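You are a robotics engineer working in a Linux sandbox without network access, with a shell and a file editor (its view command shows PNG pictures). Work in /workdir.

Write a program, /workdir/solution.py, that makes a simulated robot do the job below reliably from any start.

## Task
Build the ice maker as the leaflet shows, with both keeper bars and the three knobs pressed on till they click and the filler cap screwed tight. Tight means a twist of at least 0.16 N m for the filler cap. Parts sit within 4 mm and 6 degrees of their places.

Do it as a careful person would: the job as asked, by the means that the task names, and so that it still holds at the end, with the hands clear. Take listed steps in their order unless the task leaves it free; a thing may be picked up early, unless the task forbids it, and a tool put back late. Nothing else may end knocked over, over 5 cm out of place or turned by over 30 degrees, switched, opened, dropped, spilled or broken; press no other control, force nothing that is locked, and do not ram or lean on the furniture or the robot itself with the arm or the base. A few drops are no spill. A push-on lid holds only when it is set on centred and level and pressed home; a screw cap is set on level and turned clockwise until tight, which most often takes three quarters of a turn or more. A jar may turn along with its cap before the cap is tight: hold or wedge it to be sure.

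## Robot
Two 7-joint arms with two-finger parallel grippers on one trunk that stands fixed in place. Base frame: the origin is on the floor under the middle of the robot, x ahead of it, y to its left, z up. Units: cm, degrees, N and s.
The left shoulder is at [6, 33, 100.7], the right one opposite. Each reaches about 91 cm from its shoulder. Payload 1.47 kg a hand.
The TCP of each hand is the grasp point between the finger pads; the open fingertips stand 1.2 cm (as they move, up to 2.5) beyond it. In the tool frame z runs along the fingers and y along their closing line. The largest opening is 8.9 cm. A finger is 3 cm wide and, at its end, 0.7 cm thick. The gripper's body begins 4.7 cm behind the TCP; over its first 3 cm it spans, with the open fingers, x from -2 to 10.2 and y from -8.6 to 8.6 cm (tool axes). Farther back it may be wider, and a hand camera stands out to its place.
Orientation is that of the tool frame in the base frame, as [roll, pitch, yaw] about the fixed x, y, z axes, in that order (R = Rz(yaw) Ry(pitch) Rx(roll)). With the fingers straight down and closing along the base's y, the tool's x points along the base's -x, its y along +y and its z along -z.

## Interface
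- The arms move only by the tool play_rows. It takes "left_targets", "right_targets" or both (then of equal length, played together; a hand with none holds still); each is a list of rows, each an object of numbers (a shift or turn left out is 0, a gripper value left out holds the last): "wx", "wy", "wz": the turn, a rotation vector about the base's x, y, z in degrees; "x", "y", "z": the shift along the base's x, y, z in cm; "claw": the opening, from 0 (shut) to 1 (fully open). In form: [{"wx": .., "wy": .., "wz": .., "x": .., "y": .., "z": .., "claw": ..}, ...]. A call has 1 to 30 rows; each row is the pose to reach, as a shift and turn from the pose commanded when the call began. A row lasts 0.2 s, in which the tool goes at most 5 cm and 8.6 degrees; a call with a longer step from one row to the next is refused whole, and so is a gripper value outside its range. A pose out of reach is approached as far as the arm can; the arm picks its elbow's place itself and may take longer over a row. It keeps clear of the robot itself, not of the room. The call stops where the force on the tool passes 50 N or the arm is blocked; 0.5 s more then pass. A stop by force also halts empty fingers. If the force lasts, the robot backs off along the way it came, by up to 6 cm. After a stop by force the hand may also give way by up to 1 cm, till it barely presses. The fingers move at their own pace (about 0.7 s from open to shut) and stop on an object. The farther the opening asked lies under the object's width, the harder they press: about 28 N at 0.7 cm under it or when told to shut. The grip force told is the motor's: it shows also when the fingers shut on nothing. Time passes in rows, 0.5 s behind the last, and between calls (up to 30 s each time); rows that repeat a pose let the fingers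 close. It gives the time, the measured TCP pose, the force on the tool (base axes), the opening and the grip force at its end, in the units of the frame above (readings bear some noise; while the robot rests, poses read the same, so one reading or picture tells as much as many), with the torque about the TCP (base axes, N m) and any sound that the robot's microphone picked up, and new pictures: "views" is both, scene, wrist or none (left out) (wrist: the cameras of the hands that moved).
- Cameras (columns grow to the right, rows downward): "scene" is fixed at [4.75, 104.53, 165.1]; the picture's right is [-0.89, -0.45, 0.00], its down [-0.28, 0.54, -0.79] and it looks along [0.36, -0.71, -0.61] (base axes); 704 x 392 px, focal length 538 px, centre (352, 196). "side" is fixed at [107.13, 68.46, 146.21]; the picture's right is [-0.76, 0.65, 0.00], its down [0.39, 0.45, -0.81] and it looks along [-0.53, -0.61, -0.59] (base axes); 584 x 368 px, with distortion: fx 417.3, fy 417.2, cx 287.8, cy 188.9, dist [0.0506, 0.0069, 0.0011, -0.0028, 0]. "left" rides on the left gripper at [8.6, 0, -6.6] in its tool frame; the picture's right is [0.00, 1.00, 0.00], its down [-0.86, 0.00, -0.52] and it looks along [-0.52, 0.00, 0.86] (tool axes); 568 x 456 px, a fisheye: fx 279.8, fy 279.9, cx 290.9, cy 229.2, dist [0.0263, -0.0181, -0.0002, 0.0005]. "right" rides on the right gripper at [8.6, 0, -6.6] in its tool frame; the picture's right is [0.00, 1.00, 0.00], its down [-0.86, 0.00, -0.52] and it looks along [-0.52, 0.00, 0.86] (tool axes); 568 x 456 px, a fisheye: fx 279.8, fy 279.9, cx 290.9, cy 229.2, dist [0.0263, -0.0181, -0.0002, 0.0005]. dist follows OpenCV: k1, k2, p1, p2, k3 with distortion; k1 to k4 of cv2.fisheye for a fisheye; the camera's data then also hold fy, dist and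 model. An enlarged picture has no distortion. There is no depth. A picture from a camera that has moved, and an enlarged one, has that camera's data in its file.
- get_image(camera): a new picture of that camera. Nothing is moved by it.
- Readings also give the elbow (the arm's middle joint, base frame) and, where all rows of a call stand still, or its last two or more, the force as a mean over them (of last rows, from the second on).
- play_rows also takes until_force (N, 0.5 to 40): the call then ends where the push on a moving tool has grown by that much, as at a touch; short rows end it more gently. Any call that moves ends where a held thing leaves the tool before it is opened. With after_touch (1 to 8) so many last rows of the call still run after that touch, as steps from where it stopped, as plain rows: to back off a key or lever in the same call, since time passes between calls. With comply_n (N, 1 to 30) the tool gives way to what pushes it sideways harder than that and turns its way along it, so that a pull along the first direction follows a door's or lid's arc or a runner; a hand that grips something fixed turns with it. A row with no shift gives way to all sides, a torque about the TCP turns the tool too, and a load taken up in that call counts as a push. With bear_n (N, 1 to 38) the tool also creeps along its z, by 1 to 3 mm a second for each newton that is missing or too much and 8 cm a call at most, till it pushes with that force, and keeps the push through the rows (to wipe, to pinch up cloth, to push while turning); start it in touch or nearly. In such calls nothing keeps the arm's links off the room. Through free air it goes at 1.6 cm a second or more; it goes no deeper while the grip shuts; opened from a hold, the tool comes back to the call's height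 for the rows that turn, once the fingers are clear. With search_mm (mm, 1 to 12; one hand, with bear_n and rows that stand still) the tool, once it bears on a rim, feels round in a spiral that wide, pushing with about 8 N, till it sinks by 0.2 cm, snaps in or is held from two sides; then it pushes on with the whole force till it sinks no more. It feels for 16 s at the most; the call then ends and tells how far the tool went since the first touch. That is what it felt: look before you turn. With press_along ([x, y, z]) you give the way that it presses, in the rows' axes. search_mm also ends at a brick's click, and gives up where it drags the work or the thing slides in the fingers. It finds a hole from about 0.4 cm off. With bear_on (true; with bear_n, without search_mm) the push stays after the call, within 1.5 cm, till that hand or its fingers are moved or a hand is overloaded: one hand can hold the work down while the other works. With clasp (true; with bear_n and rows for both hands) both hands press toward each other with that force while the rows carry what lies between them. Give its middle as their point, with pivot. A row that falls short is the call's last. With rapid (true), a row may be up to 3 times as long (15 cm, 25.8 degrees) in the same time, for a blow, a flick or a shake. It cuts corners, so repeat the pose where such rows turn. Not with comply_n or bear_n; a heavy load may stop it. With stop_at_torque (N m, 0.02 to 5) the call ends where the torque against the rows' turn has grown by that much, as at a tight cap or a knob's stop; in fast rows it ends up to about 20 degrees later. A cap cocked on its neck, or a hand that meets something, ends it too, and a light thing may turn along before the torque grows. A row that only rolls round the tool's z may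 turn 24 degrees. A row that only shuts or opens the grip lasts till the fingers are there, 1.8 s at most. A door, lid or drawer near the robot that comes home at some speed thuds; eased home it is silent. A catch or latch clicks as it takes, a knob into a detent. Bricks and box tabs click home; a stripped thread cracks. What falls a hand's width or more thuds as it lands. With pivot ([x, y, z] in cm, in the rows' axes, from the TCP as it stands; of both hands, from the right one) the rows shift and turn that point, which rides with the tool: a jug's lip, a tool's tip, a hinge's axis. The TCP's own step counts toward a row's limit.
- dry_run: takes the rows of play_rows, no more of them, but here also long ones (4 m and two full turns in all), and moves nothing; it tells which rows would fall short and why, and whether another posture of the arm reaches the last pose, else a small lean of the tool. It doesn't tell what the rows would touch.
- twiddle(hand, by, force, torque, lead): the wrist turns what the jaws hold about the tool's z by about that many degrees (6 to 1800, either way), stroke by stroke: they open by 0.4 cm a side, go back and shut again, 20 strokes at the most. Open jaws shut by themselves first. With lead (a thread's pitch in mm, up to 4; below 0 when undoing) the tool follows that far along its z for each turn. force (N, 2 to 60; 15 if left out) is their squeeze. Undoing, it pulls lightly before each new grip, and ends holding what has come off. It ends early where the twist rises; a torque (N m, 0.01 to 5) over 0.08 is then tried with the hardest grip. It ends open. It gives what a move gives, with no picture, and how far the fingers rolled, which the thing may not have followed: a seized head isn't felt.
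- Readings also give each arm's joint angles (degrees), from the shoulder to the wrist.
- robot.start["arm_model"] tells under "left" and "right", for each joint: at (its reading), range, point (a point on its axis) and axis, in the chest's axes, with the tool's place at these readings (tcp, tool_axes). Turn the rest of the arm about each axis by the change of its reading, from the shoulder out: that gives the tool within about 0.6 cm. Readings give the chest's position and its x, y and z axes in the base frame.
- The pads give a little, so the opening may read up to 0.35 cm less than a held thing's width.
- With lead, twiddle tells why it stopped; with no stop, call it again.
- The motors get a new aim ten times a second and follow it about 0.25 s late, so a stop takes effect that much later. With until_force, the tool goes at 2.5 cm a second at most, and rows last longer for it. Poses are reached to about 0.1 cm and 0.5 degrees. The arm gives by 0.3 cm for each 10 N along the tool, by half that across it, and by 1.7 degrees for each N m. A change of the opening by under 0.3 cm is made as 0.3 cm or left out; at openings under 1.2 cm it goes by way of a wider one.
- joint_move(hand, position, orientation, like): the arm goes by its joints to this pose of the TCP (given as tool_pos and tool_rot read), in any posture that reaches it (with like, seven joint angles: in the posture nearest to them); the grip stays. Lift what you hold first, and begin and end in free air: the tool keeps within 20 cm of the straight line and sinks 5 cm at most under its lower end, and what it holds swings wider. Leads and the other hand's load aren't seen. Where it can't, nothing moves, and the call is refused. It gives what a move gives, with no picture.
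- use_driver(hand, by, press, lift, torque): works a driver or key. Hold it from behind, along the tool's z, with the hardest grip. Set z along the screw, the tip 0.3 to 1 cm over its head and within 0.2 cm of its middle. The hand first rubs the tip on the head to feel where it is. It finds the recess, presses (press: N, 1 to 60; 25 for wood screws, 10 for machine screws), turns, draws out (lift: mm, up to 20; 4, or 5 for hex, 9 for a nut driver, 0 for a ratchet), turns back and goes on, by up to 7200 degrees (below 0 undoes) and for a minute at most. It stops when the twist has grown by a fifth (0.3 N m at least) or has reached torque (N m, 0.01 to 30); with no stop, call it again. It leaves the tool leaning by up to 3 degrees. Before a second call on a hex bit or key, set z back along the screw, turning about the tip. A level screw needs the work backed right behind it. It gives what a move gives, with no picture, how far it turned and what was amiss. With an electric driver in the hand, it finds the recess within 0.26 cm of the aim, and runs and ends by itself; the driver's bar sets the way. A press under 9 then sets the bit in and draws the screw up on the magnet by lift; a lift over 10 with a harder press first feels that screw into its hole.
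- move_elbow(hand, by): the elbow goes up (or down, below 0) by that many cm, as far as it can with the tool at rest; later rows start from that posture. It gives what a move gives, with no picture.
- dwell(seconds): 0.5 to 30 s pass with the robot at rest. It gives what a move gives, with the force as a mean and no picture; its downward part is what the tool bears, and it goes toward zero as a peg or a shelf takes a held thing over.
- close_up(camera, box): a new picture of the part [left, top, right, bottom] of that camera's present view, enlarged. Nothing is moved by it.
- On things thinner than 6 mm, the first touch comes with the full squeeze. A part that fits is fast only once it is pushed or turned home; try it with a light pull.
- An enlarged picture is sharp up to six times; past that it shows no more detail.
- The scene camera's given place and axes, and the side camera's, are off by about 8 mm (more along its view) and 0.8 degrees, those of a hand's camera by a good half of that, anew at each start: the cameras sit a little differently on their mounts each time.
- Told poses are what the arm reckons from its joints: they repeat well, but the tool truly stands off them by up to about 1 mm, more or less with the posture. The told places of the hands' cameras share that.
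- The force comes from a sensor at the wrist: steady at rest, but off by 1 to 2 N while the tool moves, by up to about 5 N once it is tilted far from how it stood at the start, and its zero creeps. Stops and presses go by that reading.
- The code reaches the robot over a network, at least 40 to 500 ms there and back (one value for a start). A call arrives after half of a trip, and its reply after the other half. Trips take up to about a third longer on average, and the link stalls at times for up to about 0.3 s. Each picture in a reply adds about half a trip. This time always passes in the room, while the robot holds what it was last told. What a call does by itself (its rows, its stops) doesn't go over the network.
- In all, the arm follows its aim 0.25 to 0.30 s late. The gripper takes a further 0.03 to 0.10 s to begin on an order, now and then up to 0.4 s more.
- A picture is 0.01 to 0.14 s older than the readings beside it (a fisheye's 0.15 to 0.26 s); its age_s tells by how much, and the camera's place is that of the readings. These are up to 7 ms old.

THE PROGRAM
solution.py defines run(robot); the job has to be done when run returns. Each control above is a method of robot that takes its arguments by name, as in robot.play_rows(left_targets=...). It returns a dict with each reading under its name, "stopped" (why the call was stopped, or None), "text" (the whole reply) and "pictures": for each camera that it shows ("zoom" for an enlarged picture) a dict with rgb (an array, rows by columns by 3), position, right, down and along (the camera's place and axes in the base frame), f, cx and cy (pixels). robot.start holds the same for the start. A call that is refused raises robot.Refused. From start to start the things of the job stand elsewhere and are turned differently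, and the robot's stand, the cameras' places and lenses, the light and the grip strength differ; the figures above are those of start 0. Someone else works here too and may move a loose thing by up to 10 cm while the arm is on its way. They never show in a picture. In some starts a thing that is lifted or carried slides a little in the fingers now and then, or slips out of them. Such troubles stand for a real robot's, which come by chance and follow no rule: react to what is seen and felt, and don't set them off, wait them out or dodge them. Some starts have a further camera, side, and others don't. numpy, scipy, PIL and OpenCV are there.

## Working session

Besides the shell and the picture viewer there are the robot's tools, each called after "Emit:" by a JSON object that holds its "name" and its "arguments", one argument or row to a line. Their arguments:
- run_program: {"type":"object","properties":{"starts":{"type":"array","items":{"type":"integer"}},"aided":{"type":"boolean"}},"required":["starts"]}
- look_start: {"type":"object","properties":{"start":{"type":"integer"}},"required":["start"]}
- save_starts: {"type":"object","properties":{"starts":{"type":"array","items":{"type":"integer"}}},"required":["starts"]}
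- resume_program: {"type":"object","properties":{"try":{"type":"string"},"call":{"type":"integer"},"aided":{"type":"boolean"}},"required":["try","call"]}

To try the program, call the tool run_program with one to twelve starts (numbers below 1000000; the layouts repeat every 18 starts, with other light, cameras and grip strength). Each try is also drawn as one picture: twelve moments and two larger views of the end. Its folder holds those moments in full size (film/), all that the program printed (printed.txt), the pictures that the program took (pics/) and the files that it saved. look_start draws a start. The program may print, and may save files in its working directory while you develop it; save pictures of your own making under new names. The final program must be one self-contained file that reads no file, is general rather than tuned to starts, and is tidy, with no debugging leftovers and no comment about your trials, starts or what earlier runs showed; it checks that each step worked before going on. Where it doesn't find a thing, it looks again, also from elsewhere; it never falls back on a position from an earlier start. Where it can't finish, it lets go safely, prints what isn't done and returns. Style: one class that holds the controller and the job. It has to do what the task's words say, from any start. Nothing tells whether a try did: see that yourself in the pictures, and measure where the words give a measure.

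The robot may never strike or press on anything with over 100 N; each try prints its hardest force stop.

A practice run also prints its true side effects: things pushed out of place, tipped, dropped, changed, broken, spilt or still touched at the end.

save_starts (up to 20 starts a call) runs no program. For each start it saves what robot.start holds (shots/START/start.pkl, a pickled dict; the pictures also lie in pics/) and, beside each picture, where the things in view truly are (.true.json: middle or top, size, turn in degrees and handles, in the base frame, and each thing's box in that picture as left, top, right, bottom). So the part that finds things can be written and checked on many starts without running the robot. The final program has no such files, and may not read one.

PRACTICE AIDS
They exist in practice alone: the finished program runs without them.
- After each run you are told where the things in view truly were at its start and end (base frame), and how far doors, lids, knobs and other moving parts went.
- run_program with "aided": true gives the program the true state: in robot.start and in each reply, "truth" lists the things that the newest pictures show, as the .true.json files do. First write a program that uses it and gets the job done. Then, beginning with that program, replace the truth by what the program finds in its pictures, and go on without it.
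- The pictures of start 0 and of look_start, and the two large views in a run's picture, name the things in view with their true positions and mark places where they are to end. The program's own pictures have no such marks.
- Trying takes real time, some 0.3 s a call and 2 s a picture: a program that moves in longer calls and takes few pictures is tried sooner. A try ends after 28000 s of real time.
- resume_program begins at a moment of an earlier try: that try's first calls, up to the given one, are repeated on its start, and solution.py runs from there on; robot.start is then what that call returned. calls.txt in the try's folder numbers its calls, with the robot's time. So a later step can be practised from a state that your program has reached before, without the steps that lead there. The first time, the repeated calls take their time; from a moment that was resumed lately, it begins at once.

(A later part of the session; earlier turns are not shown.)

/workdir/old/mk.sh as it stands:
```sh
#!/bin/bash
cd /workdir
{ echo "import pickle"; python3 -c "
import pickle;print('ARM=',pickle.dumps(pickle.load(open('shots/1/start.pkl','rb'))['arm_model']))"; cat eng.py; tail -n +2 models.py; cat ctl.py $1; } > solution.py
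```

Emit:
{"name": "run_program", "arguments": {
  "starts": [147,148,149,150,151,152,153,154,155,156,157,158]
}}

```text
start 147: the program ran to its end; ended at 731 s after 407 calls; force stops 0; side effects: none; picture: runs/031_start147/film.png
truly, at the start (base frame, cm): ice maker frame middle [54.8, 4.8, 80.0], turned -1.0 degrees; ice drawer middle [47.3, 34.0, 77.0], turned -93.0 degrees; ice tray middle [63.1, -14.2, 76.5], turned -90.0 degrees; ice tray middle [63.1, -23.0, 76.5], turned -90.0 degrees; ice tray middle [63.1, -31.8, 76.5], turned -90.0 degrees; ice maker cover middle [65.2, 32.9, 76.8], turned -93.0 degrees; water strainer middle [41.5, -28.0, 76.3], turned -90.0 degrees; keeper bar middle [51.6, -23.0, 75.4], turned -90.0 degrees; keeper bar middle [47.4, -23.0, 75.4], turned -90.0 degrees; twist knob middle [41.2, -11.2, 76.2], turned -90.0 degrees; twist knob middle [41.2, -16.8, 76.2], turned -90.0 degrees; twist knob middle [41.2, -22.4, 76.2], turned -90.0 degrees; filler cap middle [41.5, -34.4, 76.3], turned -90.0 degrees; ice maker parts board middle [55.0, -23.0, 74.5], turned -90.0 degrees; ice maker top board middle [56.3, 33.5, 74.4], turned -93.0 degrees
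truly, at the end (base frame, cm): ice maker frame middle [47.6, 4.3, 80.0], turned 1.0 degrees; ice drawer middle [47.5, 3.4, 76.7], turned 1.0 degrees; ice tray middle [54.2, 3.4, 82.3], turned 1.0 degrees; ice tray middle [47.6, 3.2, 82.3], turned 1.0 degrees; ice tray middle [41.0, 3.1, 82.3], turned 1.0 degrees; ice maker cover middle [47.7, 4.2, 86.2], turned -179.0 degrees; water strainer middle [47.7, 4.3, 88.2], turned -62.0 degrees; keeper bar middle [47.5, 10.6, 83.8], turned -179.0 degrees; keeper bar middle [47.7, -2.0, 83.8], turned -179.0 degrees; twist knob middle [54.3, -4.2, 82.4], turned 1.0 degrees; twist knob middle [47.7, -4.4, 82.4], turned 1.0 degrees; twist knob middle [41.1, -4.5, 82.4], turned 1.0 degrees; filler cap middle [47.7, 4.2, 88.8], turned 129.0 degrees; ice maker parts board middle [55.0, -23.0, 74.5], turned -90.0 degrees; ice maker top board middle [56.3, 33.5, 74.4], turned -93.0 degrees; pepper relish jar middle [49.7, 73.5, 76.1], turned -99.0 degrees
The ice maker is built.
real 1565 s, cpu 63 s, pictures 52, calls 407, 224 MB

start 148: the program ran to its end; ended at 1114 s after 461 calls; force stops 0; side effects: ice knob2 on the floor; picture: runs/031_start148/film.png
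truly, at the start (base frame, cm): ice maker frame middle [64.6, 16.2, 80.0], turned -4.0 degrees; ice drawer middle [51.4, 43.9, 77.0], turned -100.0 degrees; ice tray middle [68.1, -9.2, 76.5], turned -90.0 degrees; ice tray middle [68.1, -18.0, 76.5], turned -90.0 degrees; ice tray middle [68.1, -26.8, 76.5], turned -90.0 degrees; ice maker cover middle [69.1, 40.8, 76.8], turned -100.0 degrees; water strainer middle [46.5, -23.0, 76.3], turned -90.0 degrees; keeper bar middle [56.6, -18.0, 75.4], turned -90.0 degrees; keeper bar middle [52.8, -8.6, 75.4], turned -94.0 degrees; twist knob middle [46.2, -6.2, 76.2], turned -90.0 degrees; twist knob middle [46.2, -11.8, 76.2], turned -90.0 degrees; twist knob middle [46.2, -17.4, 76.2], turned -90.0 degrees; filler cap middle [46.5, -29.4, 76.3], turned -90.0 degrees; ice maker parts board middle [60.0, -18.0, 74.5], turned -90.0 degrees
truly, at the end (base frame, cm): ice maker frame middle [49.9, 19.7, 80.0], turned 1.0 degrees; ice drawer middle [50.0, 19.0, 76.7], turned 1.0 degrees; ice tray middle [56.5, 18.5, 82.3], turned 0.0 degrees; ice tray middle [49.9, 18.6, 82.3], turned 1.0 degrees; ice tray middle [43.3, 18.4, 82.3], turned 1.0 degrees; ice maker cover middle [69.1, 40.8, 76.8], turned -100.0 degrees; water strainer middle [46.5, -23.0, 76.3], turned -90.0 degrees; keeper bar middle [49.9, 13.4, 83.8], turned -180.0 degrees; keeper bar middle [49.8, 26.0, 83.8], turned -179.0 degrees; twist knob middle [56.5, 11.0, 82.4], turned 0.0 degrees; twist knob middle [49.9, 11.0, 82.4], turned 1.0 degrees; twist knob middle [20.3, -2.7, 1.4], turned -32.0 degrees; filler cap middle [46.5, -29.4, 76.3], turned -90.0 degrees; ice maker top board middle [60.3, 42.3, 74.4], turned -100.0 degrees; ice maker parts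 board middle [60.0, -18.0, 74.5], turned -90.0 degrees; lemon curd jar middle [46.5, 78.5, 76.1], turned -90.0 degrees
knob: stopped in row 14 (right hand): the held thing left the tool; the commanded pose is now the measured one
knob: the fingers met something
knob: it is not to be seen
knob: stopped in row 3 (right hand): the held thing left the tool; the commanded pose is now the measured one
knob: it is not to be seen
Stopped: knob has failed too often
Not done: knob, cover, strainer, filler cap, screwing the cap tight
real 2163 s, cpu 347 s, pictures 84, calls 461, 228 MB

start 149: the program ran to its end; ended at 1129 s after 548 calls; force stops 0; side effects: none; picture: runs/031_start149/film.png
truly, at the start (base frame, cm): ice maker frame middle [58.6, 8.7, 80.0], turned 85.0 degrees; ice drawer middle [46.5, 35.7, 77.0], turned -90.0 degrees; ice tray middle [63.1, -9.2, 76.5], turned -90.0 degrees; ice tray middle [63.1, -18.0, 76.5], turned -90.0 degrees; ice tray middle [63.1, -26.8, 76.5], turned -90.0 degrees; ice maker cover middle [67.5, 33.7, 76.8], turned -90.0 degrees; water strainer middle [41.5, -23.0, 76.3], turned -90.0 degrees; keeper bar middle [51.6, -18.0, 75.4], turned -90.0 degrees; keeper bar middle [48.1, -25.5, 75.4], turned -85.0 degrees; twist knob middle [41.2, -6.2, 76.2], turned -90.0 degrees; twist knob middle [41.2, -11.8, 76.2], turned -90.0 degrees; twist knob middle [41.2, -17.4, 76.2], turned -90.0 degrees; filler cap middle [41.5, -29.4, 76.3], turned -90.0 degrees; ice maker parts board middle [55.0, -18.0, 74.5], turned -90.0 degrees
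truly, at the end (base frame, cm): ice maker frame middle [47.9, 9.8, 80.0], turned 1.0 degrees; ice drawer middle [48.0, 9.0, 76.7], turned 1.0 degrees; ice tray middle [54.5, 8.9, 82.3], turned 1.0 degrees; ice tray middle [47.9, 8.8, 82.3], turned 1.0 degrees; ice tray middle [41.3, 8.6, 82.3], turned 1.0 degrees; ice maker cover middle [48.0, 9.7, 86.2], turned -179.0 degrees; water strainer middle [48.1, 9.7, 88.2], turned -71.0 degrees; keeper bar middle [47.8, 16.1, 83.8], turned -179.0 degrees; keeper bar middle [48.0, 3.5, 83.8], turned -179.0 degrees; twist knob middle [54.6, 1.3, 82.4], turned 1.0 degrees; twist knob middle [48.0, 1.2, 82.4], turned 1.0 degrees; twist knob middle [41.4, 1.1, 82.4], turned 1.0 degrees; filler cap middle [48.0, 9.7, 88.8], turned 122.0 degrees; ice maker parts board middle [55.0, -18.0, 74.5], turned -90.0 degrees; ice maker top board middle [58.6, 33.7, 74.4], turned -90.0 degrees; lemon curd jar middle [41.5, 78.5, 76.1], turned -90.0 degrees
drawer: it is not to be seen
tray: stopped in row 6 (right hand): the held thing left the tool; the commanded pose is now the measured one
strainer: stopped in row 12 (right hand): the held thing left the tool; the commanded pose is now the measured one
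The ice maker is built.
real 2247 s, cpu 244 s, pictures 89, calls 548, 236 MB

start 150: the program ran to its end; ended at 917 s after 464 calls; force stops 0; side effects: none; picture: runs/031_start150/film.png
truly, at the start (base frame, cm): ice maker frame middle [62.6, 9.7, 80.0], turned -18.0 degrees; ice drawer middle [53.3, 41.0, 77.0], turned -91.0 degrees; ice tray middle [67.7, -9.0, 76.5], turned -87.0 degrees; ice tray middle [68.2, -17.8, 76.5], turned -87.0 degrees; ice tray middle [68.7, -26.6, 76.5], turned -87.0 degrees; ice maker cover middle [71.2, 40.7, 76.8], turned -91.0 degrees; water strainer middle [46.9, -24.0, 76.3], turned -87.0 degrees; keeper bar middle [56.7, -18.4, 75.4], turned -87.0 degrees; keeper bar middle [52.5, -18.7, 75.4], turned -87.0 degrees; twist knob middle [45.7, -7.2, 76.2], turned -87.0 degrees; twist knob middle [46.0, -12.8, 76.2], turned -87.0 degrees; twist knob middle [46.3, -18.4, 76.2], turned -87.0 degrees; filler cap middle [47.3, -30.4, 76.3], turned -87.0 degrees; ice maker parts board middle [60.1, -18.2, 74.5], turned -87.0 degrees
truly, at the end (base frame, cm): ice maker frame middle [53.8, 10.2, 80.0], turned 1.0 degrees; ice drawer middle [53.7, 9.3, 76.7], turned 0.0 degrees; ice tray middle [60.4, 9.2, 82.3], turned 1.0 degrees; ice tray middle [53.8, 9.1, 82.3], turned 1.0 degrees; ice tray middle [47.2, 9.0, 82.3], turned 1.0 degrees; ice maker cover middle [53.9, 10.1, 86.2], turned -179.0 degrees; water strainer middle [53.9, 10.0, 88.2], turned -66.0 degrees; keeper bar middle [53.8, 16.5, 83.8], turned -179.0 degrees; keeper bar middle [53.9, 3.9, 83.8], turned -179.0 degrees; twist knob middle [60.5, 1.6, 82.4], turned 1.0 degrees; twist knob middle [53.9, 1.5, 82.4], turned 1.0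 degrees; twist knob middle [47.3, 1.4, 82.4], turned 1.0 degrees; filler cap middle [53.9, 10.1, 88.8], turned 133.0 degrees; ice maker top board middle [62.3, 40.8, 74.4], turned -91.0 degrees; ice maker parts board middle [60.1, -18.2, 74.5], turned -87.0 degrees; lemon curd jar middle [46.5, 78.5, 76.1], turned -90.0 degrees
moving the frame: it is not where it was
tray: stopped in row 20 (right hand): the held thing left the tool; the commanded pose is now the measured one
tray: the fingers met something
The ice maker is built.
real 1883 s, cpu 172 s, pictures 62, calls 464, 226 MB

start 151: the program ran to its end; ended at 822 s after 434 calls; force stops 0; side effects: none; picture: runs/031_start151/film.png
truly, at the start (base frame, cm): ice maker frame middle [71.9, 2.6, 80.0], turned -37.0 degrees; ice drawer middle [55.1, 29.8, 77.0], turned -87.0 degrees; ice tray middle [71.8, -18.9, 76.5], turned -86.0 degrees; ice tray middle [72.4, -27.7, 76.5], turned -86.0 degrees; ice tray middle [72.9, -36.5, 76.5], turned -86.0 degrees; ice maker cover middle [73.0, 30.7, 76.8], turned -87.0 degrees; water strainer middle [51.1, -34.0, 76.3], turned -86.0 degrees; keeper bar middle [60.9, -28.4, 75.4], turned -86.0 degrees; keeper bar middle [56.7, -28.7, 75.4], turned -86.0 degrees; twist knob middle [49.7, -17.3, 76.2], turned -86.0 degrees; twist knob middle [50.1, -22.9, 76.2], turned -86.0 degrees; twist knob middle [50.4, -28.5, 76.2], turned -86.0 degrees; filler cap middle [47.4, -40.4, 76.1], turned 14.0 degrees; ice maker parts board middle [64.3, -28.2, 74.5], turned -86.0 degrees
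truly, at the end (base frame, cm): ice maker frame middle [58.5, 0.0, 80.0], turned 0.0 degrees; ice drawer middle [58.3, -0.8, 76.7], turned 0.0 degrees; ice tray middle [65.0, -1.1, 82.3], turned 0.0 degrees; ice tray middle [58.4, -1.1, 82.3], turned -1.0 degrees; ice tray middle [51.8, -1.1, 82.3], turned -1.0 degrees; ice maker cover middle [58.6, -0.1, 86.2], turned 180.0 degrees; water strainer middle [58.6, -0.1, 88.2], turned -56.0 degrees; keeper bar middle [58.5, 6.3, 83.8], turned -180.0 degrees; keeper bar middle [58.4, -6.3, 83.8], turned 180.0 degrees; twist knob middle [65.0, -8.7, 82.4], turned 0.0 degrees; twist knob middle [58.4, -8.7, 82.4], turned -1.0 degrees; twist knob middle [51.8, -8.6, 82.4], turned -1.0 degrees; filler cap middle [58.6, -0.1, 88.8], turned -131.0 degrees; lemon curd jar middle [51.5, 68.5, 76.1], turned -90.0 degrees; ice maker parts board middle [64.3, -28.2, 74.5], turned -86.0 degrees; pepper relish jar middle [59.7, 68.5, 76.1], turned -99.0 degrees
The ice maker is built.
real 1706 s, cpu 64 s, pictures 52, calls 434, 226 MB

start 152: the program ran to its end; ended at 1018 s after 514 calls; force stops 0; side effects: none; picture: runs/031_start152/film.png
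truly, at the start (base frame, cm): ice maker frame middle [60.6, 9.5, 80.0], turned 94.0 degrees; ice drawer middle [52.9, 41.2, 77.0], turned 175.0 degrees; ice tray middle [68.1, -9.2, 76.5], turned -90.0 degrees; ice tray middle [68.1, -18.0, 76.5], turned -90.0 degrees; ice tray middle [68.2, -26.8, 76.5], turned -90.0 degrees; ice maker cover middle [71.6, 38.4, 76.8], turned -95.0 degrees; water strainer middle [46.5, -23.0, 76.3], turned -90.0 degrees; keeper bar middle [56.6, -18.0, 75.4], turned -90.0 degrees; keeper bar middle [52.4, -18.0, 75.4], turned -90.0 degrees; twist knob middle [46.2, -6.2, 76.2], turned -90.0 degrees; twist knob middle [46.2, -11.8, 76.2], turned -90.0 degrees; twist knob middle [46.2, -17.4, 76.2], turned -90.0 degrees; filler cap middle [46.5, -29.4, 76.3], turned -90.0 degrees; ice maker parts board middle [60.0, -18.0, 74.5], turned -90.0 degrees; ice maker top board middle [62.7, 39.2, 74.4], turned -95.0 degrees
truly, at the end (base frame, cm): ice maker frame middle [53.5, 10.7, 80.0], turned 1.0 degrees; ice drawer middle [53.4, 9.8, 76.7], turned 1.0 degrees; ice tray middle [60.1, 9.8, 82.3], turned 1.0 degrees; ice tray middle [53.5, 9.6, 82.3], turned 1.0 degrees; ice tray middle [46.9, 9.4, 82.3], turned 1.0 degrees; ice maker cover middle [53.6, 10.6, 86.2], turned -179.0 degrees; water strainer middle [53.5, 10.7, 88.2], turned -59.0 degrees; keeper bar middle [53.3, 17.0, 83.8], turned -178.0 degrees; keeper bar middle [53.6, 4.4, 83.8], turned -179.0 degrees; twist knob middle [60.2, 2.2, 82.4], turned 1.0 degrees; twist knob middle [47.0, 1.9, 82.4], turned 1.0 degrees; twist knob middle [53.7, 2.0, 82.4], turned 1.0 degrees; filler cap middle [53.6, 10.6, 88.8], turned 129.0 degrees; ice maker parts board middle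 [60.0, -18.0, 74.5], turned -90.0 degrees; ice maker top board middle [62.7, 39.2, 74.4], turned -95.0 degrees; lemon curd jar middle [46.5, 78.5, 76.1], turned -90.0 degrees
drawer: stopped in row 8 (left hand): the held thing left the tool; the commanded pose is now the measured one
drawer: it is not in the frame
knob: the grip missed
cover: stopped in row 5 (left hand): the held thing left the tool; the commanded pose is now the measured one
The ice maker is built.
real 1898 s, cpu 114 s, pictures 66, calls 514, 229 MB

start 153: the program ran to its end; ended at 857 s after 484 calls; force stops 0; side effects: none; picture: runs/031_start153/film.png
truly, at the start (base frame, cm): ice maker frame middle [68.5, 12.5, 80.0], turned -48.0 degrees; ice drawer middle [56.5, 43.0, 77.0], turned 80.0 degrees; ice tray middle [72.2, -8.9, 76.5], turned -90.0 degrees; ice tray middle [72.3, -17.7, 76.5], turned -90.0 degrees; ice tray middle [72.3, -26.5, 76.5], turned -90.0 degrees; ice maker cover middle [76.1, 40.7, 76.8], turned -93.0 degrees; water strainer middle [50.7, -22.8, 76.3], turned -90.0 degrees; keeper bar middle [60.7, -17.7, 75.4], turned -90.0 degrees; keeper bar middle [56.5, -17.8, 75.4], turned -90.0 degrees; twist knob middle [50.2, -6.0, 76.2], turned -90.0 degrees; twist knob middle [50.3, -11.6, 76.2], turned -90.0 degrees; twist knob middle [50.3, -17.2, 76.2], turned -90.0 degrees; filler cap middle [50.7, -29.2, 76.3], turned -90.0 degrees; ice maker parts board middle [64.1, -17.7, 74.5], turned -90.0 degrees
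truly, at the end (base frame, cm): ice maker frame middle [57.1, 9.6, 80.0], turned 2.0 degrees; ice drawer middle [57.0, 8.7, 76.7], turned 1.0 degrees; ice tray middle [63.7, 8.7, 82.3], turned 2.0 degrees; ice tray middle [57.1, 8.5, 82.3], turned 1.0 degrees; ice tray middle [50.5, 8.3, 82.3], turned 1.0 degrees; ice maker cover middle [57.2, 9.5, 86.2], turned -178.0 degrees; water strainer middle [57.3, 9.6, 88.2], turned -58.0 degrees; keeper bar middle [56.9, 15.9, 83.8], turned -178.0 degrees; keeper bar middle [57.3, 3.3, 83.8], turned -179.0 degrees; twist knob middle [50.7, 0.8, 82.4], turned 1.0 degrees; twist knob middle [63.9, 1.1, 82.4], turned 2.0 degrees; twist knob middle [57.3, 0.9, 82.4], turned 1.0 degrees; filler cap middle [57.2, 9.5, 88.8], turned 129.0 degrees; ice maker parts board middle [64.1, -17.7, 74.5], turned -90.0 degrees; ice maker top board middle [67.3, 41.2, 74.4], turned -93.0 degrees; lemon curd jar middle [51.5, 78.5, 76.1], turned -90.0 degrees
moving the frame: it is not where it was
The ice maker is built.
real 1740 s, cpu 86 s, pictures 64, calls 484, 229 MB

start 154: the program ran to its end; ended at 838 s after 478 calls; force stops 0; side effects: none; picture: runs/031_start154/film.png
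truly, at the start (base frame, cm): ice maker frame middle [66.9, 12.3, 80.0], turned -85.0 degrees; ice drawer middle [54.0, 41.9, 77.0], turned 83.0 degrees; ice tray middle [71.4, -9.0, 76.5], turned -87.0 degrees; ice tray middle [71.9, -17.8, 76.5], turned -87.0 degrees; ice tray middle [72.4, -26.5, 76.5], turned -87.0 degrees; ice maker cover middle [74.8, 37.3, 76.8], turned -89.0 degrees; water strainer middle [50.6, -23.9, 76.3], turned -87.0 degrees; keeper bar middle [60.4, -18.4, 75.4], turned -87.0 degrees; keeper bar middle [56.2, -18.6, 75.4], turned -87.0 degrees; twist knob middle [49.4, -7.2, 76.2], turned -87.0 degrees; twist knob middle [49.7, -12.8, 76.2], turned -87.0 degrees; twist knob middle [50.0, -18.4, 76.2], turned -87.0 degrees; filler cap middle [50.9, -30.3, 76.3], turned -87.0 degrees
truly, at the end (base frame, cm): ice maker frame middle [56.9, 10.3, 80.0], turned 2.0 degrees; ice drawer middle [56.9, 9.4, 76.7], turned 1.0 degrees; ice tray middle [63.5, 9.4, 82.3], turned 2.0 degrees; ice tray middle [57.0, 9.2, 82.3], turned 2.0 degrees; ice tray middle [50.4, 9.0, 82.3], turned 1.0 degrees; ice maker cover middle [57.0, 10.2, 86.2], turned -178.0 degrees; water strainer middle [57.0, 10.2, 88.2], turned -47.0 degrees; keeper bar middle [56.7, 16.6, 83.8], turned -178.0 degrees; keeper bar middle [57.1, 4.0, 83.8], turned -178.0 degrees; twist knob middle [63.8, 1.8, 82.4], turned 2.0 degrees; twist knob middle [57.2, 1.6, 82.4], turned 2.0 degrees; twist knob middle [50.6, 1.4, 82.4], turned 1.0 degrees; filler cap middle [57.0, 10.2, 88.8], turned 133.0 degrees; ice maker parts board middle [63.8, -18.2, 74.5], turned -87.0 degrees; ice maker top board middle [65.8, 40.2, 74.4], turned -100.0 degrees; lemon curd jar middle [51.5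, 78.5, 76.1], turned -90.0 degrees
drawer: it is not in the frame
The ice maker is built.
real 1708 s, cpu 75 s, pictures 62, calls 478, 229 MB

start 155: the program ran to its end; ended at 789 s after 429 calls; force stops 0; side effects: none; picture: runs/031_start155/film.png
truly, at the start (base frame, cm): ice maker frame middle [71.3, 6.6, 80.0], turned 96.0 degrees; ice drawer middle [53.2, 25.2, 77.0], turned -91.0 degrees; ice tray middle [71.3, -14.1, 76.5], turned -88.0 degrees; ice tray middle [71.6, -22.9, 76.5], turned -88.0 degrees; ice tray middle [71.9, -31.7, 76.5], turned -88.0 degrees; ice maker cover middle [73.9, 35.0, 76.8], turned -90.0 degrees; water strainer middle [50.1, -28.6, 76.3], turned -88.0 degrees; keeper bar middle [60.0, -23.3, 75.4], turned -88.0 degrees; keeper bar middle [55.9, -23.4, 75.4], turned -88.0 degrees; twist knob middle [49.3, -11.8, 76.2], turned -88.0 degrees; twist knob middle [49.5, -17.4, 76.2], turned -88.0 degrees; twist knob middle [49.6, -23.0, 76.2], turned -88.0 degrees; filler cap middle [50.3, -35.0, 76.3], turned -88.0 degrees; ice maker parts board middle [63.4, -23.2, 74.5], turned -88.0 degrees
truly, at the end (base frame, cm): ice maker frame middle [57.5, 5.0, 80.0], turned 0.0 degrees; ice drawer middle [57.3, 4.3, 76.7], turned 0.0 degrees; ice tray middle [64.1, 4.0, 82.3], turned 0.0 degrees; ice tray middle [57.5, 3.9, 82.3], turned 0.0 degrees; ice tray middle [50.9, 3.9, 82.3], turned 0.0 degrees; ice maker cover middle [57.6, 4.9, 86.2], turned -180.0 degrees; water strainer middle [57.5, 5.0, 88.2], turned -58.0 degrees; keeper bar middle [57.6, -1.3, 83.8], turned -180.0 degrees; keeper bar middle [57.5, 11.3, 83.8], turned -179.0 degrees; twist knob middle [64.1, -3.6, 82.4],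 turned 0.0 degrees; twist knob middle [57.5, -3.6, 82.4], turned 0.0 degrees; twist knob middle [50.9, -3.7, 82.4], turned 0.0 degrees; filler cap middle [57.6, 4.9, 88.8], turned 131.0 degrees; ice maker parts board middle [63.4, -23.2, 74.5], turned -88.0 degrees; lemon curd jar middle [51.5, 73.5, 76.1], turned -90.0 degrees; ice maker top board middle [65.0, 35.0, 74.4], turned -90.0 degrees
tray: the grip missed
The ice maker is built.
real 1772 s, cpu 105 s, pictures 55, calls 429, 223 MB

start 156: the program ran to its end; ended at 1137 s after 497 calls; force stops 0; side effects: none; picture: runs/031_start156/film.png
truly, at the start (base frame, cm): ice maker frame middle [49.9, 5.8, 80.0], turned 38.0 degrees; ice drawer middle [37.4, 35.2, 77.0], turned 96.0 degrees; ice tray middle [58.1, -19.2, 76.5], turned -90.0 degrees; ice tray middle [58.1, -28.0, 76.5], turned -90.0 degrees; ice tray middle [58.1, -36.8, 76.5], turned -90.0 degrees; ice maker cover middle [58.6, 29.7, 76.8], turned -5.0 degrees; water strainer middle [36.5, -33.0, 76.3], turned -90.0 degrees; keeper bar middle [46.6, -28.0, 75.4], turned -90.0 degrees; keeper bar middle [41.8, -17.8, 75.4], turned 95.0 degrees; twist knob middle [36.2, -16.2, 76.2], turned -90.0 degrees; twist knob middle [36.2, -21.8, 76.2], turned -90.0 degrees; twist knob middle [36.2, -27.4, 76.2], turned -90.0 degrees; filler cap middle [36.5, -39.4, 76.3], turned -90.0 degrees; ice maker parts board middle [50.0, -28.0, 74.5], turned -90.0 degrees; ice maker leaflet middle [82.7, -6.6, 87.3], turned -80.0 degrees
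truly, at the end (base frame, cm): ice maker frame middle [42.0, 7.1, 80.0], turned 0.0 degrees; ice drawer middle [42.0, 6.3, 76.7], turned -1.0 degrees; ice tray middle [48.5, 6.0, 82.3], turned 0.0 degrees; ice tray middle [41.9, 6.1, 82.3], turned 0.0 degrees; ice tray middle [35.4, 6.1, 82.3], turned 0.0 degrees; ice maker cover middle [42.1, 7.0, 86.2], turned 180.0 degrees; water strainer middle [42.0, 7.0, 88.2], turned -69.0 degrees; keeper bar middle [41.9, 0.8, 83.8], turned 179.0 degrees; keeper bar middle [42.0, 13.4, 83.8], turned 0.0 degrees; twist knob middle [35.3, -1.5, 82.4], turned 0.0 degrees; twist knob middle [48.5, -1.5, 82.4], turned 0.0 degrees; twist knob middle [41.9, -1.5, 82.4], turned 0.0 degrees; filler cap middle [42.1, 7.0, 88.8], turned 154.0 degrees; ice maker parts board middle [50.0, -28.0, 74.5], turned -90.0 degrees; ice maker top board middle [49.1, 34.4, 74.4], turned -93.0 degrees; pepper relish jar middle [44.7, 68.5, 76.1], turned -99.0 degrees
tray: stopped in row 7 (right hand): the held thing left the tool; the commanded pose is now the measured one
knob: stopped in row 11 (right hand): the held thing left the tool; the commanded pose is now the measured one
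cover: stopped in row 5 (left hand): the held thing left the tool; the commanded pose is now the measured one
The ice maker is built.
real 2230 s, cpu 171 s, pictures 65, calls 497, 225 MB

start 157: the program ran to its end; ended at 1037 s after 507 calls; force stops 0; side effects: none; picture: runs/031_start157/film.png
truly, at the start (base frame, cm): ice maker frame middle [47.2, 5.3, 80.0], turned -154.0 degrees; ice drawer middle [38.6, 40.3, 77.0], turned -109.0 degrees; ice tray middle [58.1, -14.2, 76.5], turned -90.0 degrees; ice tray middle [58.1, -23.0, 76.5], turned -90.0 degrees; ice tray middle [58.1, -31.8, 76.5], turned -90.0 degrees; ice maker cover middle [60.4, 31.8, 76.8], turned -93.0 degrees; water strainer middle [36.5, -28.0, 76.3], turned -90.0 degrees; keeper bar middle [46.6, -23.0, 75.4], turned -90.0 degrees; keeper bar middle [41.8, -29.8, 75.4], turned 86.0 degrees; twist knob middle [36.2, -11.2, 76.2], turned -90.0 degrees; twist knob middle [36.2, -16.8, 76.2], turned -90.0 degrees; twist knob middle [36.2, -22.4, 76.2], turned -90.0 degrees; filler cap middle [36.5, -34.4, 76.3], turned -90.0 degrees; ice maker parts board middle [50.0, -23.0, 74.5], turned -90.0 degrees; ice maker leaflet middle [84.3, 1.5, 87.3], turned -79.0 degrees
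truly, at the end (base frame, cm): ice maker frame middle [43.2, 5.2, 80.0], turned 0.0 degrees; ice drawer middle [43.1, 4.4, 76.7], turned -1.0 degrees; ice tray middle [49.7, 4.1, 82.3], turned 0.0 degrees; ice tray middle [43.1, 4.2, 82.3], turned -1.0 degrees; ice tray middle [36.6, 4.2, 82.3], turned -1.0 degrees; ice maker cover middle [43.2, 5.1, 86.2], turned 180.0 degrees; water strainer middle [43.3, 5.1, 88.2], turned -60.0 degrees; keeper bar middle [43.2, 11.5, 83.8], turned 180.0 degrees; keeper bar middle [43.1, -1.1, 83.8], turned 0.0 degrees; twist knob middle [49.6, -3.5, 82.4], turned 180.0 degrees; twist knob middle [43.0, -3.4, 82.4], turned -1.0 degrees; twist knob middle [36.5, -3.4, 82.4], turned -1.0 degrees; filler cap middle [43.2, 5.1, 88.8], turned 128.0 degrees; ice maker parts board middle [50.0, -23.0, 74.5], turned -90.0 degrees; ice maker top board middle [51.5, 32.3, 74.4], turned -93.0 degrees; pepper relish jar middle [44.7, 73.5, 76.1], turned -99.0 degrees
knob: stopped in row 15 (right hand): the held thing left the tool; the commanded pose is now the measured one
The ice maker is built.
real 1924 s, cpu 129 s, pictures 63, calls 507, 227 MB

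start 158: the program ran to its end; ended at 905 s after 450 calls; force stops 0; side effects: none; picture: runs/031_start158/film.png
truly, at the start (base frame, cm): ice maker frame middle [54.1, 10.7, 80.0], turned -101.0 degrees; ice drawer middle [37.1, 49.2, 77.0], turned -111.0 degrees; ice tray middle [61.0, -8.7, 76.5], turned -90.0 degrees; ice tray middle [61.0, -17.5, 76.5], turned -90.0 degrees; ice tray middle [61.0, -26.3, 76.5], turned -90.0 degrees; ice maker cover middle [60.8, 40.9, 76.8], turned -91.0 degrees; water strainer middle [39.4, -22.6, 76.3], turned -90.0 degrees; keeper bar middle [49.5, -17.6, 75.4], turned -90.0 degrees; keeper bar middle [45.3, -17.6, 75.4], turned -90.0 degrees; twist knob middle [39.1, -5.8, 76.2], turned -90.0 degrees; twist knob middle [39.1, -11.4, 76.2], turned -90.0 degrees; twist knob middle [39.1, -17.0, 76.2], turned -90.0 degrees; filler cap middle [35.5, -29.7, 76.1], turned 71.0 degrees; ice maker parts board middle [52.9, -17.6, 74.5], turned -90.0 degrees; ice maker top board middle [51.9, 41.0, 74.4], turned -91.0 degrees; ice maker leaflet middle [84.1, 11.6, 87.3], turned -88.0 degrees
truly, at the end (base frame, cm): ice maker frame middle [43.0, 11.0, 80.0], turned 0.0 degrees; ice drawer middle [43.1, 10.2, 76.7], turned 0.0 degrees; ice tray middle [49.6, 10.0, 82.3], turned 0.0 degrees; ice tray middle [43.0, 9.9, 82.3], turned 0.0 degrees; ice tray middle [36.5, 9.8, 82.3], turned 0.0 degrees; ice maker cover middle [43.1, 10.9, 86.2], turned -180.0 degrees; water strainer middle [43.2, 10.9, 88.2], turned -60.0 degrees; keeper bar middle [43.0, 17.3, 83.8], turned -180.0 degrees; keeper bar middle [43.1, 4.7, 83.8], turned -180.0 degrees; twist knob middle [49.7, 2.4, 82.4], turned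 0.0 degrees; twist knob middle [43.1, 2.3, 82.4], turned 0.0 degrees; twist knob middle [36.5, 2.2, 82.4], turned 0.0 degrees; filler cap middle [43.1, 10.9, 88.8], turned -69.0 degrees; ice maker top board middle [51.9, 41.0, 74.4], turned -91.0 degrees; ice maker parts board middle [52.9, -17.6, 74.5], turned -90.0 degrees; pepper relish jar middle [44.7, 78.5, 76.1], turned -99.0 degrees
tray: stopped in row 29 (right hand): the held thing left the tool; the commanded pose is now the measured one
The ice maker is built.
real 1868 s, cpu 125 s, pictures 60, calls 450, 227 MB
```

```bash
cd /workdir; awk '/> bring knob/{n++} n>=2' runs/031_start148/log.txt | grep -v '^    fit' | awk '/^   c/{if($0~/stopped|until_force/)print;next}1' | cut -c1-230 | head -120
```

```text
> bring knob [0.0, -8.7, 8.3, 0]
> examine knob [46.2, -11.8, 76.2, -92] [51.9, 3.1, 82.3, 2]
   c252 play_ r [45.82, -11.7, 77.78] [-179.8, 0.1, 0.5] F[0.0, 0.0, -0.4] T[-0.01, 0.0, 0.0] w4.24 q[-80, -52, 104, 127, 64, 58, -15] e[-8, 117] t503 {'until_force': 5} 
> aim [0.0, -8.7, 8.3, 0]
   c255 play_ r [51.91, 2.66, 83.87] [-179.9, 0.0, 91.8] F[0.1, 0.2, -0.5] T[-0.04, 0.01, 0.0] w2.72 q[-95, -47, 119, 96, 45, 64, -81] e[-10, 118] t514 {'until_force': 6} 
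  HELD [0.37, 0.03, 1.53] [-126.9, -127.2, 1.1]
   c258 play_ l [51.33, 24.66, 83.24] [180.0, 20.0, 91.4] F[0.0, 0.4, 0.4] T[-0.04, -0.01, 0.0] w3.96 q[-55, 18, 59, 131, 6, 37, 89] e[40, 127] t518 {'until_force': 3} 
   c262 play_ r [51.86, 6.5, 83.9] [180.0, 1.2, 91.7] F[-1.1, -5.3, 0.7] T[0.0, -0.01, 0.02] w2.72 q[-96, -51, 120, 88, 45, 67, -76] e[-9, 116] t525 {'until_force': 7} 
   c266 play_ r [51.95, 4.3, 83.92] [-179.4, 1.3, 91.1] F[-0.1, -0.6, -0.4] T[-0.01, -0.01, 0.0] w0.00 q[-96, -50, 119, 91, 45, 67, -78] e[-9, 117] t531 {'until_force': 6} ["stopped in row 8 (right hand): the force on the tool cha
  PRESS True
> bring knob [-6.6, -8.7, 8.3, 0]
> examine knob [46.2, -17.4, 76.2, -91] [45.6, 2.9, 82.3, 2]
   c282 play_ r [45.79, -17.46, 77.78] [179.9, 0.2, 0.3] F[0.1, 0.3, -0.7] T[-0.05, 0.01, -0.01] w4.20 q[-81, -54, 100, 132, 67, 60, -24] e[-8, 117] t558 {'until_force': 5} 
   c284 play_ r [45.69, -4.2, 82.98] [180.0, -0.1, 64.7] F[-0.2, 0.0, -0.4] T[-0.01, -0.04, 0.0] w0.00 q[-76, -45, 103, 118, 52, 60, -64] e[-10, 120] t562  ['stopped in row 14 (right hand): the held thing left the tool; the comman
knob: stopped in row 14 (right hand): the held thing left the tool; the commanded pose is now the measured one
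> recover 
> find_frame 
> bring knob [-6.6, -8.7, 8.3, 0]
  spot#41 []
  spot#42 []
  spot#43 []
  spot#44 [('knob', [50.6, 7.5, 78.6], 91, 0.84)]
> examine knob [50.6, 7.5, 78.6, 91] [45.6, 2.9, 82.3, 2]
  spot#45 [('knob', [50.6, 8.5, 78.5], -178, 1.15)]
  spot#46 []
  spot#47 []
   c316 play_ r [50.7, 7.17, 86.58] [180.0, 13.0, -88.2] F[0.1, -0.4, 0.0] T[-0.02, 0.02, 0.02] w4.16 q[-96, -40, 123, 99, 52, 59, 95] e[-12, 121] t659 {'until_force': 5} ["stopped in row 2 (right hand): the force on the tool chan
knob: the fingers met something
> recover 
> find_frame 
> bring knob [-6.6, -8.7, 8.3, 0]
  spot#49 [('knob', [50.7, 7.1, 79.5], 2, 1.03)]
> examine knob [50.7, 7.1, 79.5, 2] [45.6, 3.0, 82.3, 2]
  spot#50 []
  spot#51 [('knob', [50.2, 8.5, 79.4], 2, 0.88)]
  spot#52 []
  spot#53 []
  spot#54 []
  spot#55 [('knob', [50.6, 7.5, 78.5], 91, 0.84)]
> examine knob [50.6, 7.5, 78.5, 91] [45.6, 3.0, 82.3, 2]
  spot#56 [('knobUp', [50.4, 8.8, 78.9], 0, 0.77)]
  spot#57 []
  spot#58 []
  spot#59 []
  spot#60 [('knob', [48.3, -29.8, 75.8], 31, 0.74)]
> examine knob [48.3, -29.8, 75.8, 31] [45.6, 3.0, 82.3, 2]
  spot#61 []
  spot#62 []
knob: it is not to be seen
> recover 
> find_frame 
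> bring knob [-6.6, -8.7, 8.3, 0]
  spot#64 [('knobUp', [50.7, 7.3, 78.6], 0, 0.74)]
> examine knob [50.7, 7.3, 78.6, 0] [45.6, 2.9, 82.3, 2]
  spot#65 [('knob', [51.0, 6.9, 79.1], -178, 0.93)]
   c383 play_ l [41.34, 15.05, 86.6] [179.9, -0.2, -87.9] F[0.1, 0.3, 0.6] T[-0.05, 0.0, 0.0] w3.48 q[68, -7, -41, 140, -6, 44, -56] e[33, 130] t874 {'until_force': 5} 
   c385 play_ l [40.32, 17.04, 86.6] [180.0, -0.2, -88.1] F[0.5, -0.3, 0.4] T[-0.06, 0.0, -0.09] w0.40 q[65, -11, -41, 144, -10, 44, -55] e[36, 130] t878 {'until_force': 15} 
> find_frame 
  MADE ROOM [50.71, 17.38, 74.01] 1.7
  spot#67 []
> examine knob [51.0, 6.9, 79.1, -178] [44.5, 4.9, 82.3, 2]
  spot#68 []
   c402 play_ r [50.0, 7.27, 81.23] [-164.8, 35.3, -88.5] F[0.2, -0.5, -0.3] T[0.08, -0.01, 0.04] w4.16 q[-84, -45, 118, 118, 105, 45, 59] e[-10, 119] t922 {'until_force': 5} 
   c404 play_ r [50.0, 7.25, 87.81] [-164.7, 35.2, -88.5] F[0.3, -0.7, -0.5] T[0.1, 0.0, 0.06] w0.00 q[-77, -38, 110, 119, 94, 44, 68] e[-12, 122] t925  ['stopped in row 3 (right hand): the held thing left the tool; the commanded 
knob: stopped in row 3 (right hand): the held thing left the tool; the commanded pose is now the measured one
> recover 
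> find_frame 
> bring knob [-6.6, -8.7, 8.3, 0]
  spot#70 []
> examine knob [50.0, 10.9, 85.8, 91] [43.4, 7.3, 82.3, 0]
  spot#71 [('knob', [54.5, 11.3, 86.2], 179, 1.04)]
  spot#72 [('knob', [57.1, 14.6, 86.6], -90, 1.03)]
  spot#73 [('knob', [56.3, 15.0, 86.0], 86, 0.89)]
  spot#74 []
  spot#75 []
  spot#76 []
  spot#77 []
  spot#78 [('knob', [49.3, 6.1, 75.4], 83, 0.83)]
> examine knob [49.3, 6.1, 75.4, 83] [43.4, 7.3, 82.3, 0]
  HEMMED knob [-0.7, -13.6, 1.4] heading -127 lean 35
  spot#79 []
  spot#80 []
  spot#81 []
  spot#82 [('knob', [49.4, -29.6, 78.4], 27, 0.69)]
> examine knob [49.4, -29.6, 78.4, 27] [43.4, 7.3, 82.3, 0]
  spot#83 []
  spot#84 []
knob: it is not to be seen
> recover 
Stopped: knob has failed too often
Not done: knob, cover, strainer, filler cap, screwing the cap tight
real 2163 s, cpu 347 s, pictures 84, calls 461, 228 MB
```

View /workdir/runs/031_start148/film.png

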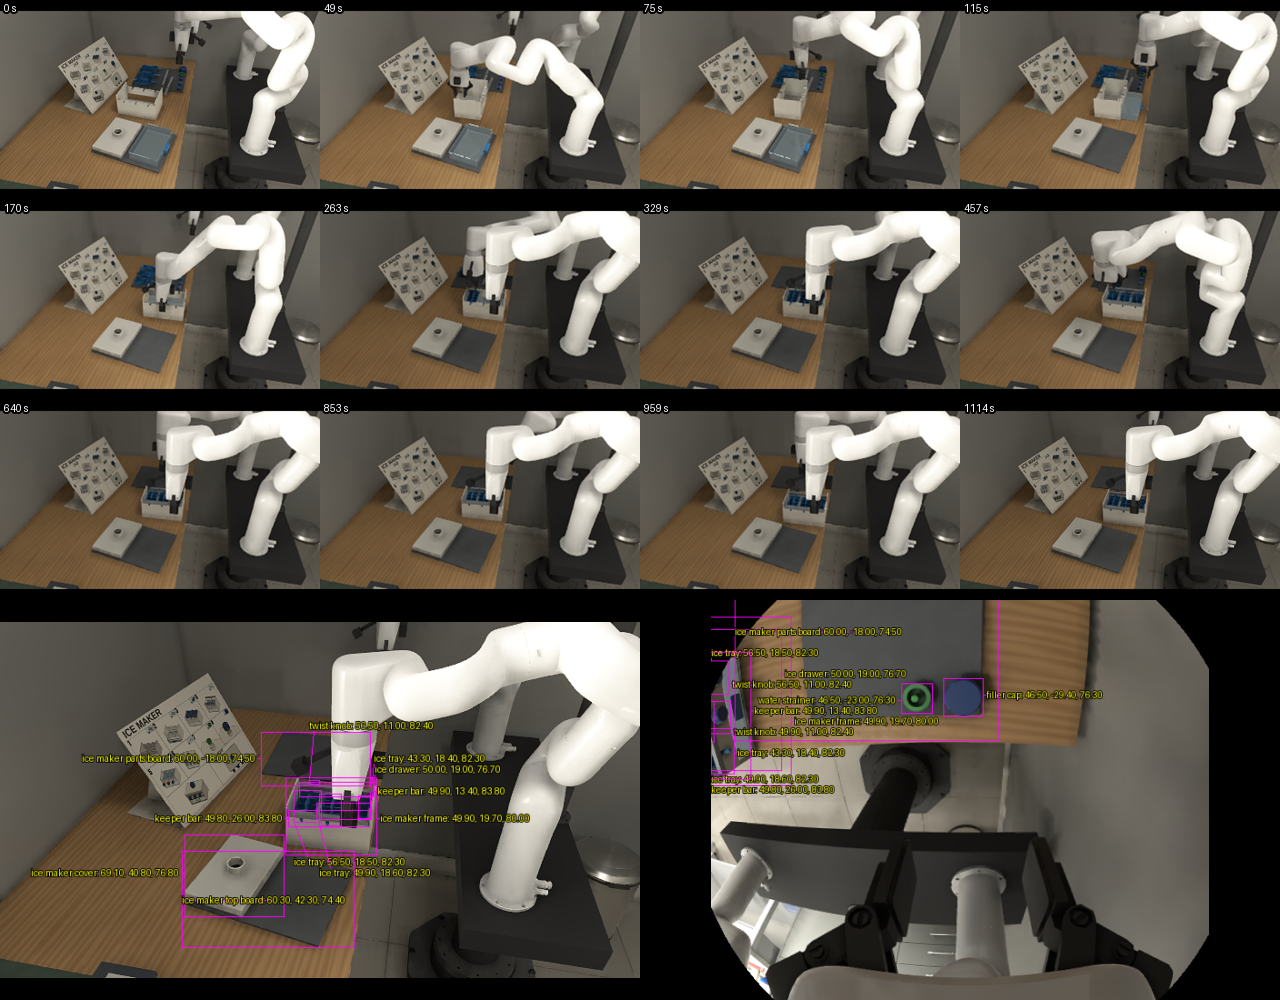

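```bash
cd /workdir && cat mk.sh && wc -l p1_geometry.py p2_vision.py p3_job.py && grep -n "def " p3_job.py
```

```text
#!/bin/bash
cd /workdir
cat p1_geometry.py p2_vision.py p3_job.py > clean.py
if [ "$1" = final ]; then cp clean.py solution.py; else cat clean.py dbg.py > solution.py; fi
python -c "import solution" && wc -l clean.py
  332 p1_geometry.py
  323 p2_vision.py
 1300 p3_job.py
 1955 total
3:def grips(place, headings, width, leans=(0, 12, 24)):
10:def part(name, shape, hand, grips, opening, width, twins=(0,), base=0, aim=(0, 0, 7), back=0):
24:def extent(part, m):
28:def fallen(upright, tilt, middle, width, tipping=80, yaw=0):
47:def hemmed_in(way):
135:def outward(hand, tool):
140:def overreach(hand, places):
146:def away_from_camera(tool):
150:def above(grasp):
160:    def __init__(self, robot):
186:    def tool(self, hand):
191:    def opening(self, hand):
194:    def chain(self, hand, angles):
206:    def joints_for(self, hand, goal):
233:    def best_branch(self, hand, angles):
242:    def reaches(self, hand, *goals):
245:    def within_reach(self, hand, goal):
255:    def route(self, hand, goal, rider):
278:    def command(self, control, **arguments):
284:    def move(self, hand, *goals, pace=3.0, spin=6.5, rest=1, opening=None, **options):
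309:    def go(self, hand, *goals, **options):
316:    def settle(self, hand, goal):
321:    def nudge(self, **shifts):
329:    def set_opening(self, hand, opening):
332:    def fly(self, hand, goal, opening=None):
351:    def approach(self, part, tool):
357:    def park(self, hand):
363:    def look(self, hand, points, margin):
381:    def overview(self, hand, x, y, height=44):
388:    def hover(self, part, at, grasp):
393:    def view_frame(self, hand, heading, lean):
400:    def assembly(self, whole=False):
408:    def in_the_way(self):
411:    def cleared(self, tool, body, way, margin):
418:    def grounded(self, view, part, m):
428:    def measure(self, view, part, guess):
433:        def tilted(m, shift, tilt):
459:    def is_over_frame(self, part, m, front=7):
463:    def can_rest(self, found):
475:    def is_illusion(self, view, found):
486:    def is_convincing(self, found):
498:    def spot(self, view, part, regions, count):
510:    def in_view(self, view):
517:    def missing(self, part):
520:    def known(self, part):
523:    def take_note(self, view, part):
536:    def keep_best(self, part, count):
540:    def sweep(self, hand, near):
549:    def fit_frame(self, view, guess, spread, others=()):
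555:    def track(self, view, others=(), spread=0.5):
563:    def find_frame(self, hand):
580:    def calibrate(self, hand, angles):
589:        def misses(values, shots):
614:    def shows_table(self, view, points):
617:    def chart(self, view):
625:    def covered(self, m, hx, hy):
629:    def room_map(self, bare):
635:    def room_at(self, room, points):
640:    def free_place(self, yaw, wish, front, hand="left"):
661:    def faces_right(self, views):
673:    def survey(self):
702:    def elbow_room(self, part, tool, obstacles):
710:    def room_beside(self, part, tool, frame):
715:    def awkwardness(self, part, tool, *later):
723:    def plan_grip(self, part, lying, goal=None):
725:        def tools(start, grip):
728:        def cost(option):
739:    def plan_pick(self, part, lying, goal):
741:        def has_room(way, tool):
752:    def recognise(self, part, way, lying, grip):
769:    def examine(self, part, guess, goal):
782:    def locate(self, part, goal):
810:    def grasp(self, part, lying, grip):
829:    def holds(self):
832:    def held_pose(self):
835:    def move_held(self, goal, **options):
842:    def carry(self, goal, lift=OVER_PARTS):
845:        def at_lift(tool):
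848:        def clear(tool, way):
865:    def aim(self, seat):
882:    def aim_pose(self, seat):
889:    def measure_held(self, view):
905:    def lower(self, goal, force=4):
911:    def let_go(self, retreat=5 * Z):
917:    def press_home(self, way, **steps):
937:    def put_back(self):
944:    def tip_over(self):
959:    def drag_frame(self, goal, hand):
976:    def make_room(self, part, lying, grip):
978:        def is_free(frame):
982:        def spacing(frame):
1003:    def recover(self, hand):
1018:    def attempts(self, hand, what, step, count=6):
1034:    def check_seat(self, view, part, seat):
1047:    def bring(self, part, seat):
1068:    def lift_frame_to(self, goal):
1085:    def move_frame(self, yaw, wish, front, hand):
1088:        def step():
1103:    def stand_frame_for_drawer(self):
1114:    def insert_drawer(self, part, seat):
1130:    def push_drawer_home(self, hand):
1132:        def pusher(depth):
1163:    def stand_frame_for_parts(self):
1177:    def insert_resting(self, part, seat):
1187:    def insert_bar(self, part, seat):
1198:    def insert_knob(self, part, seat):
1200:        def way_left():
1225:    def screw_cap(self):
1227:        def twist():
1261:    def install(self, part, insert):
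1271:    def build(self):
1284:    def run(self):
1285:        def lay_down():
1299:def run(robot):
```

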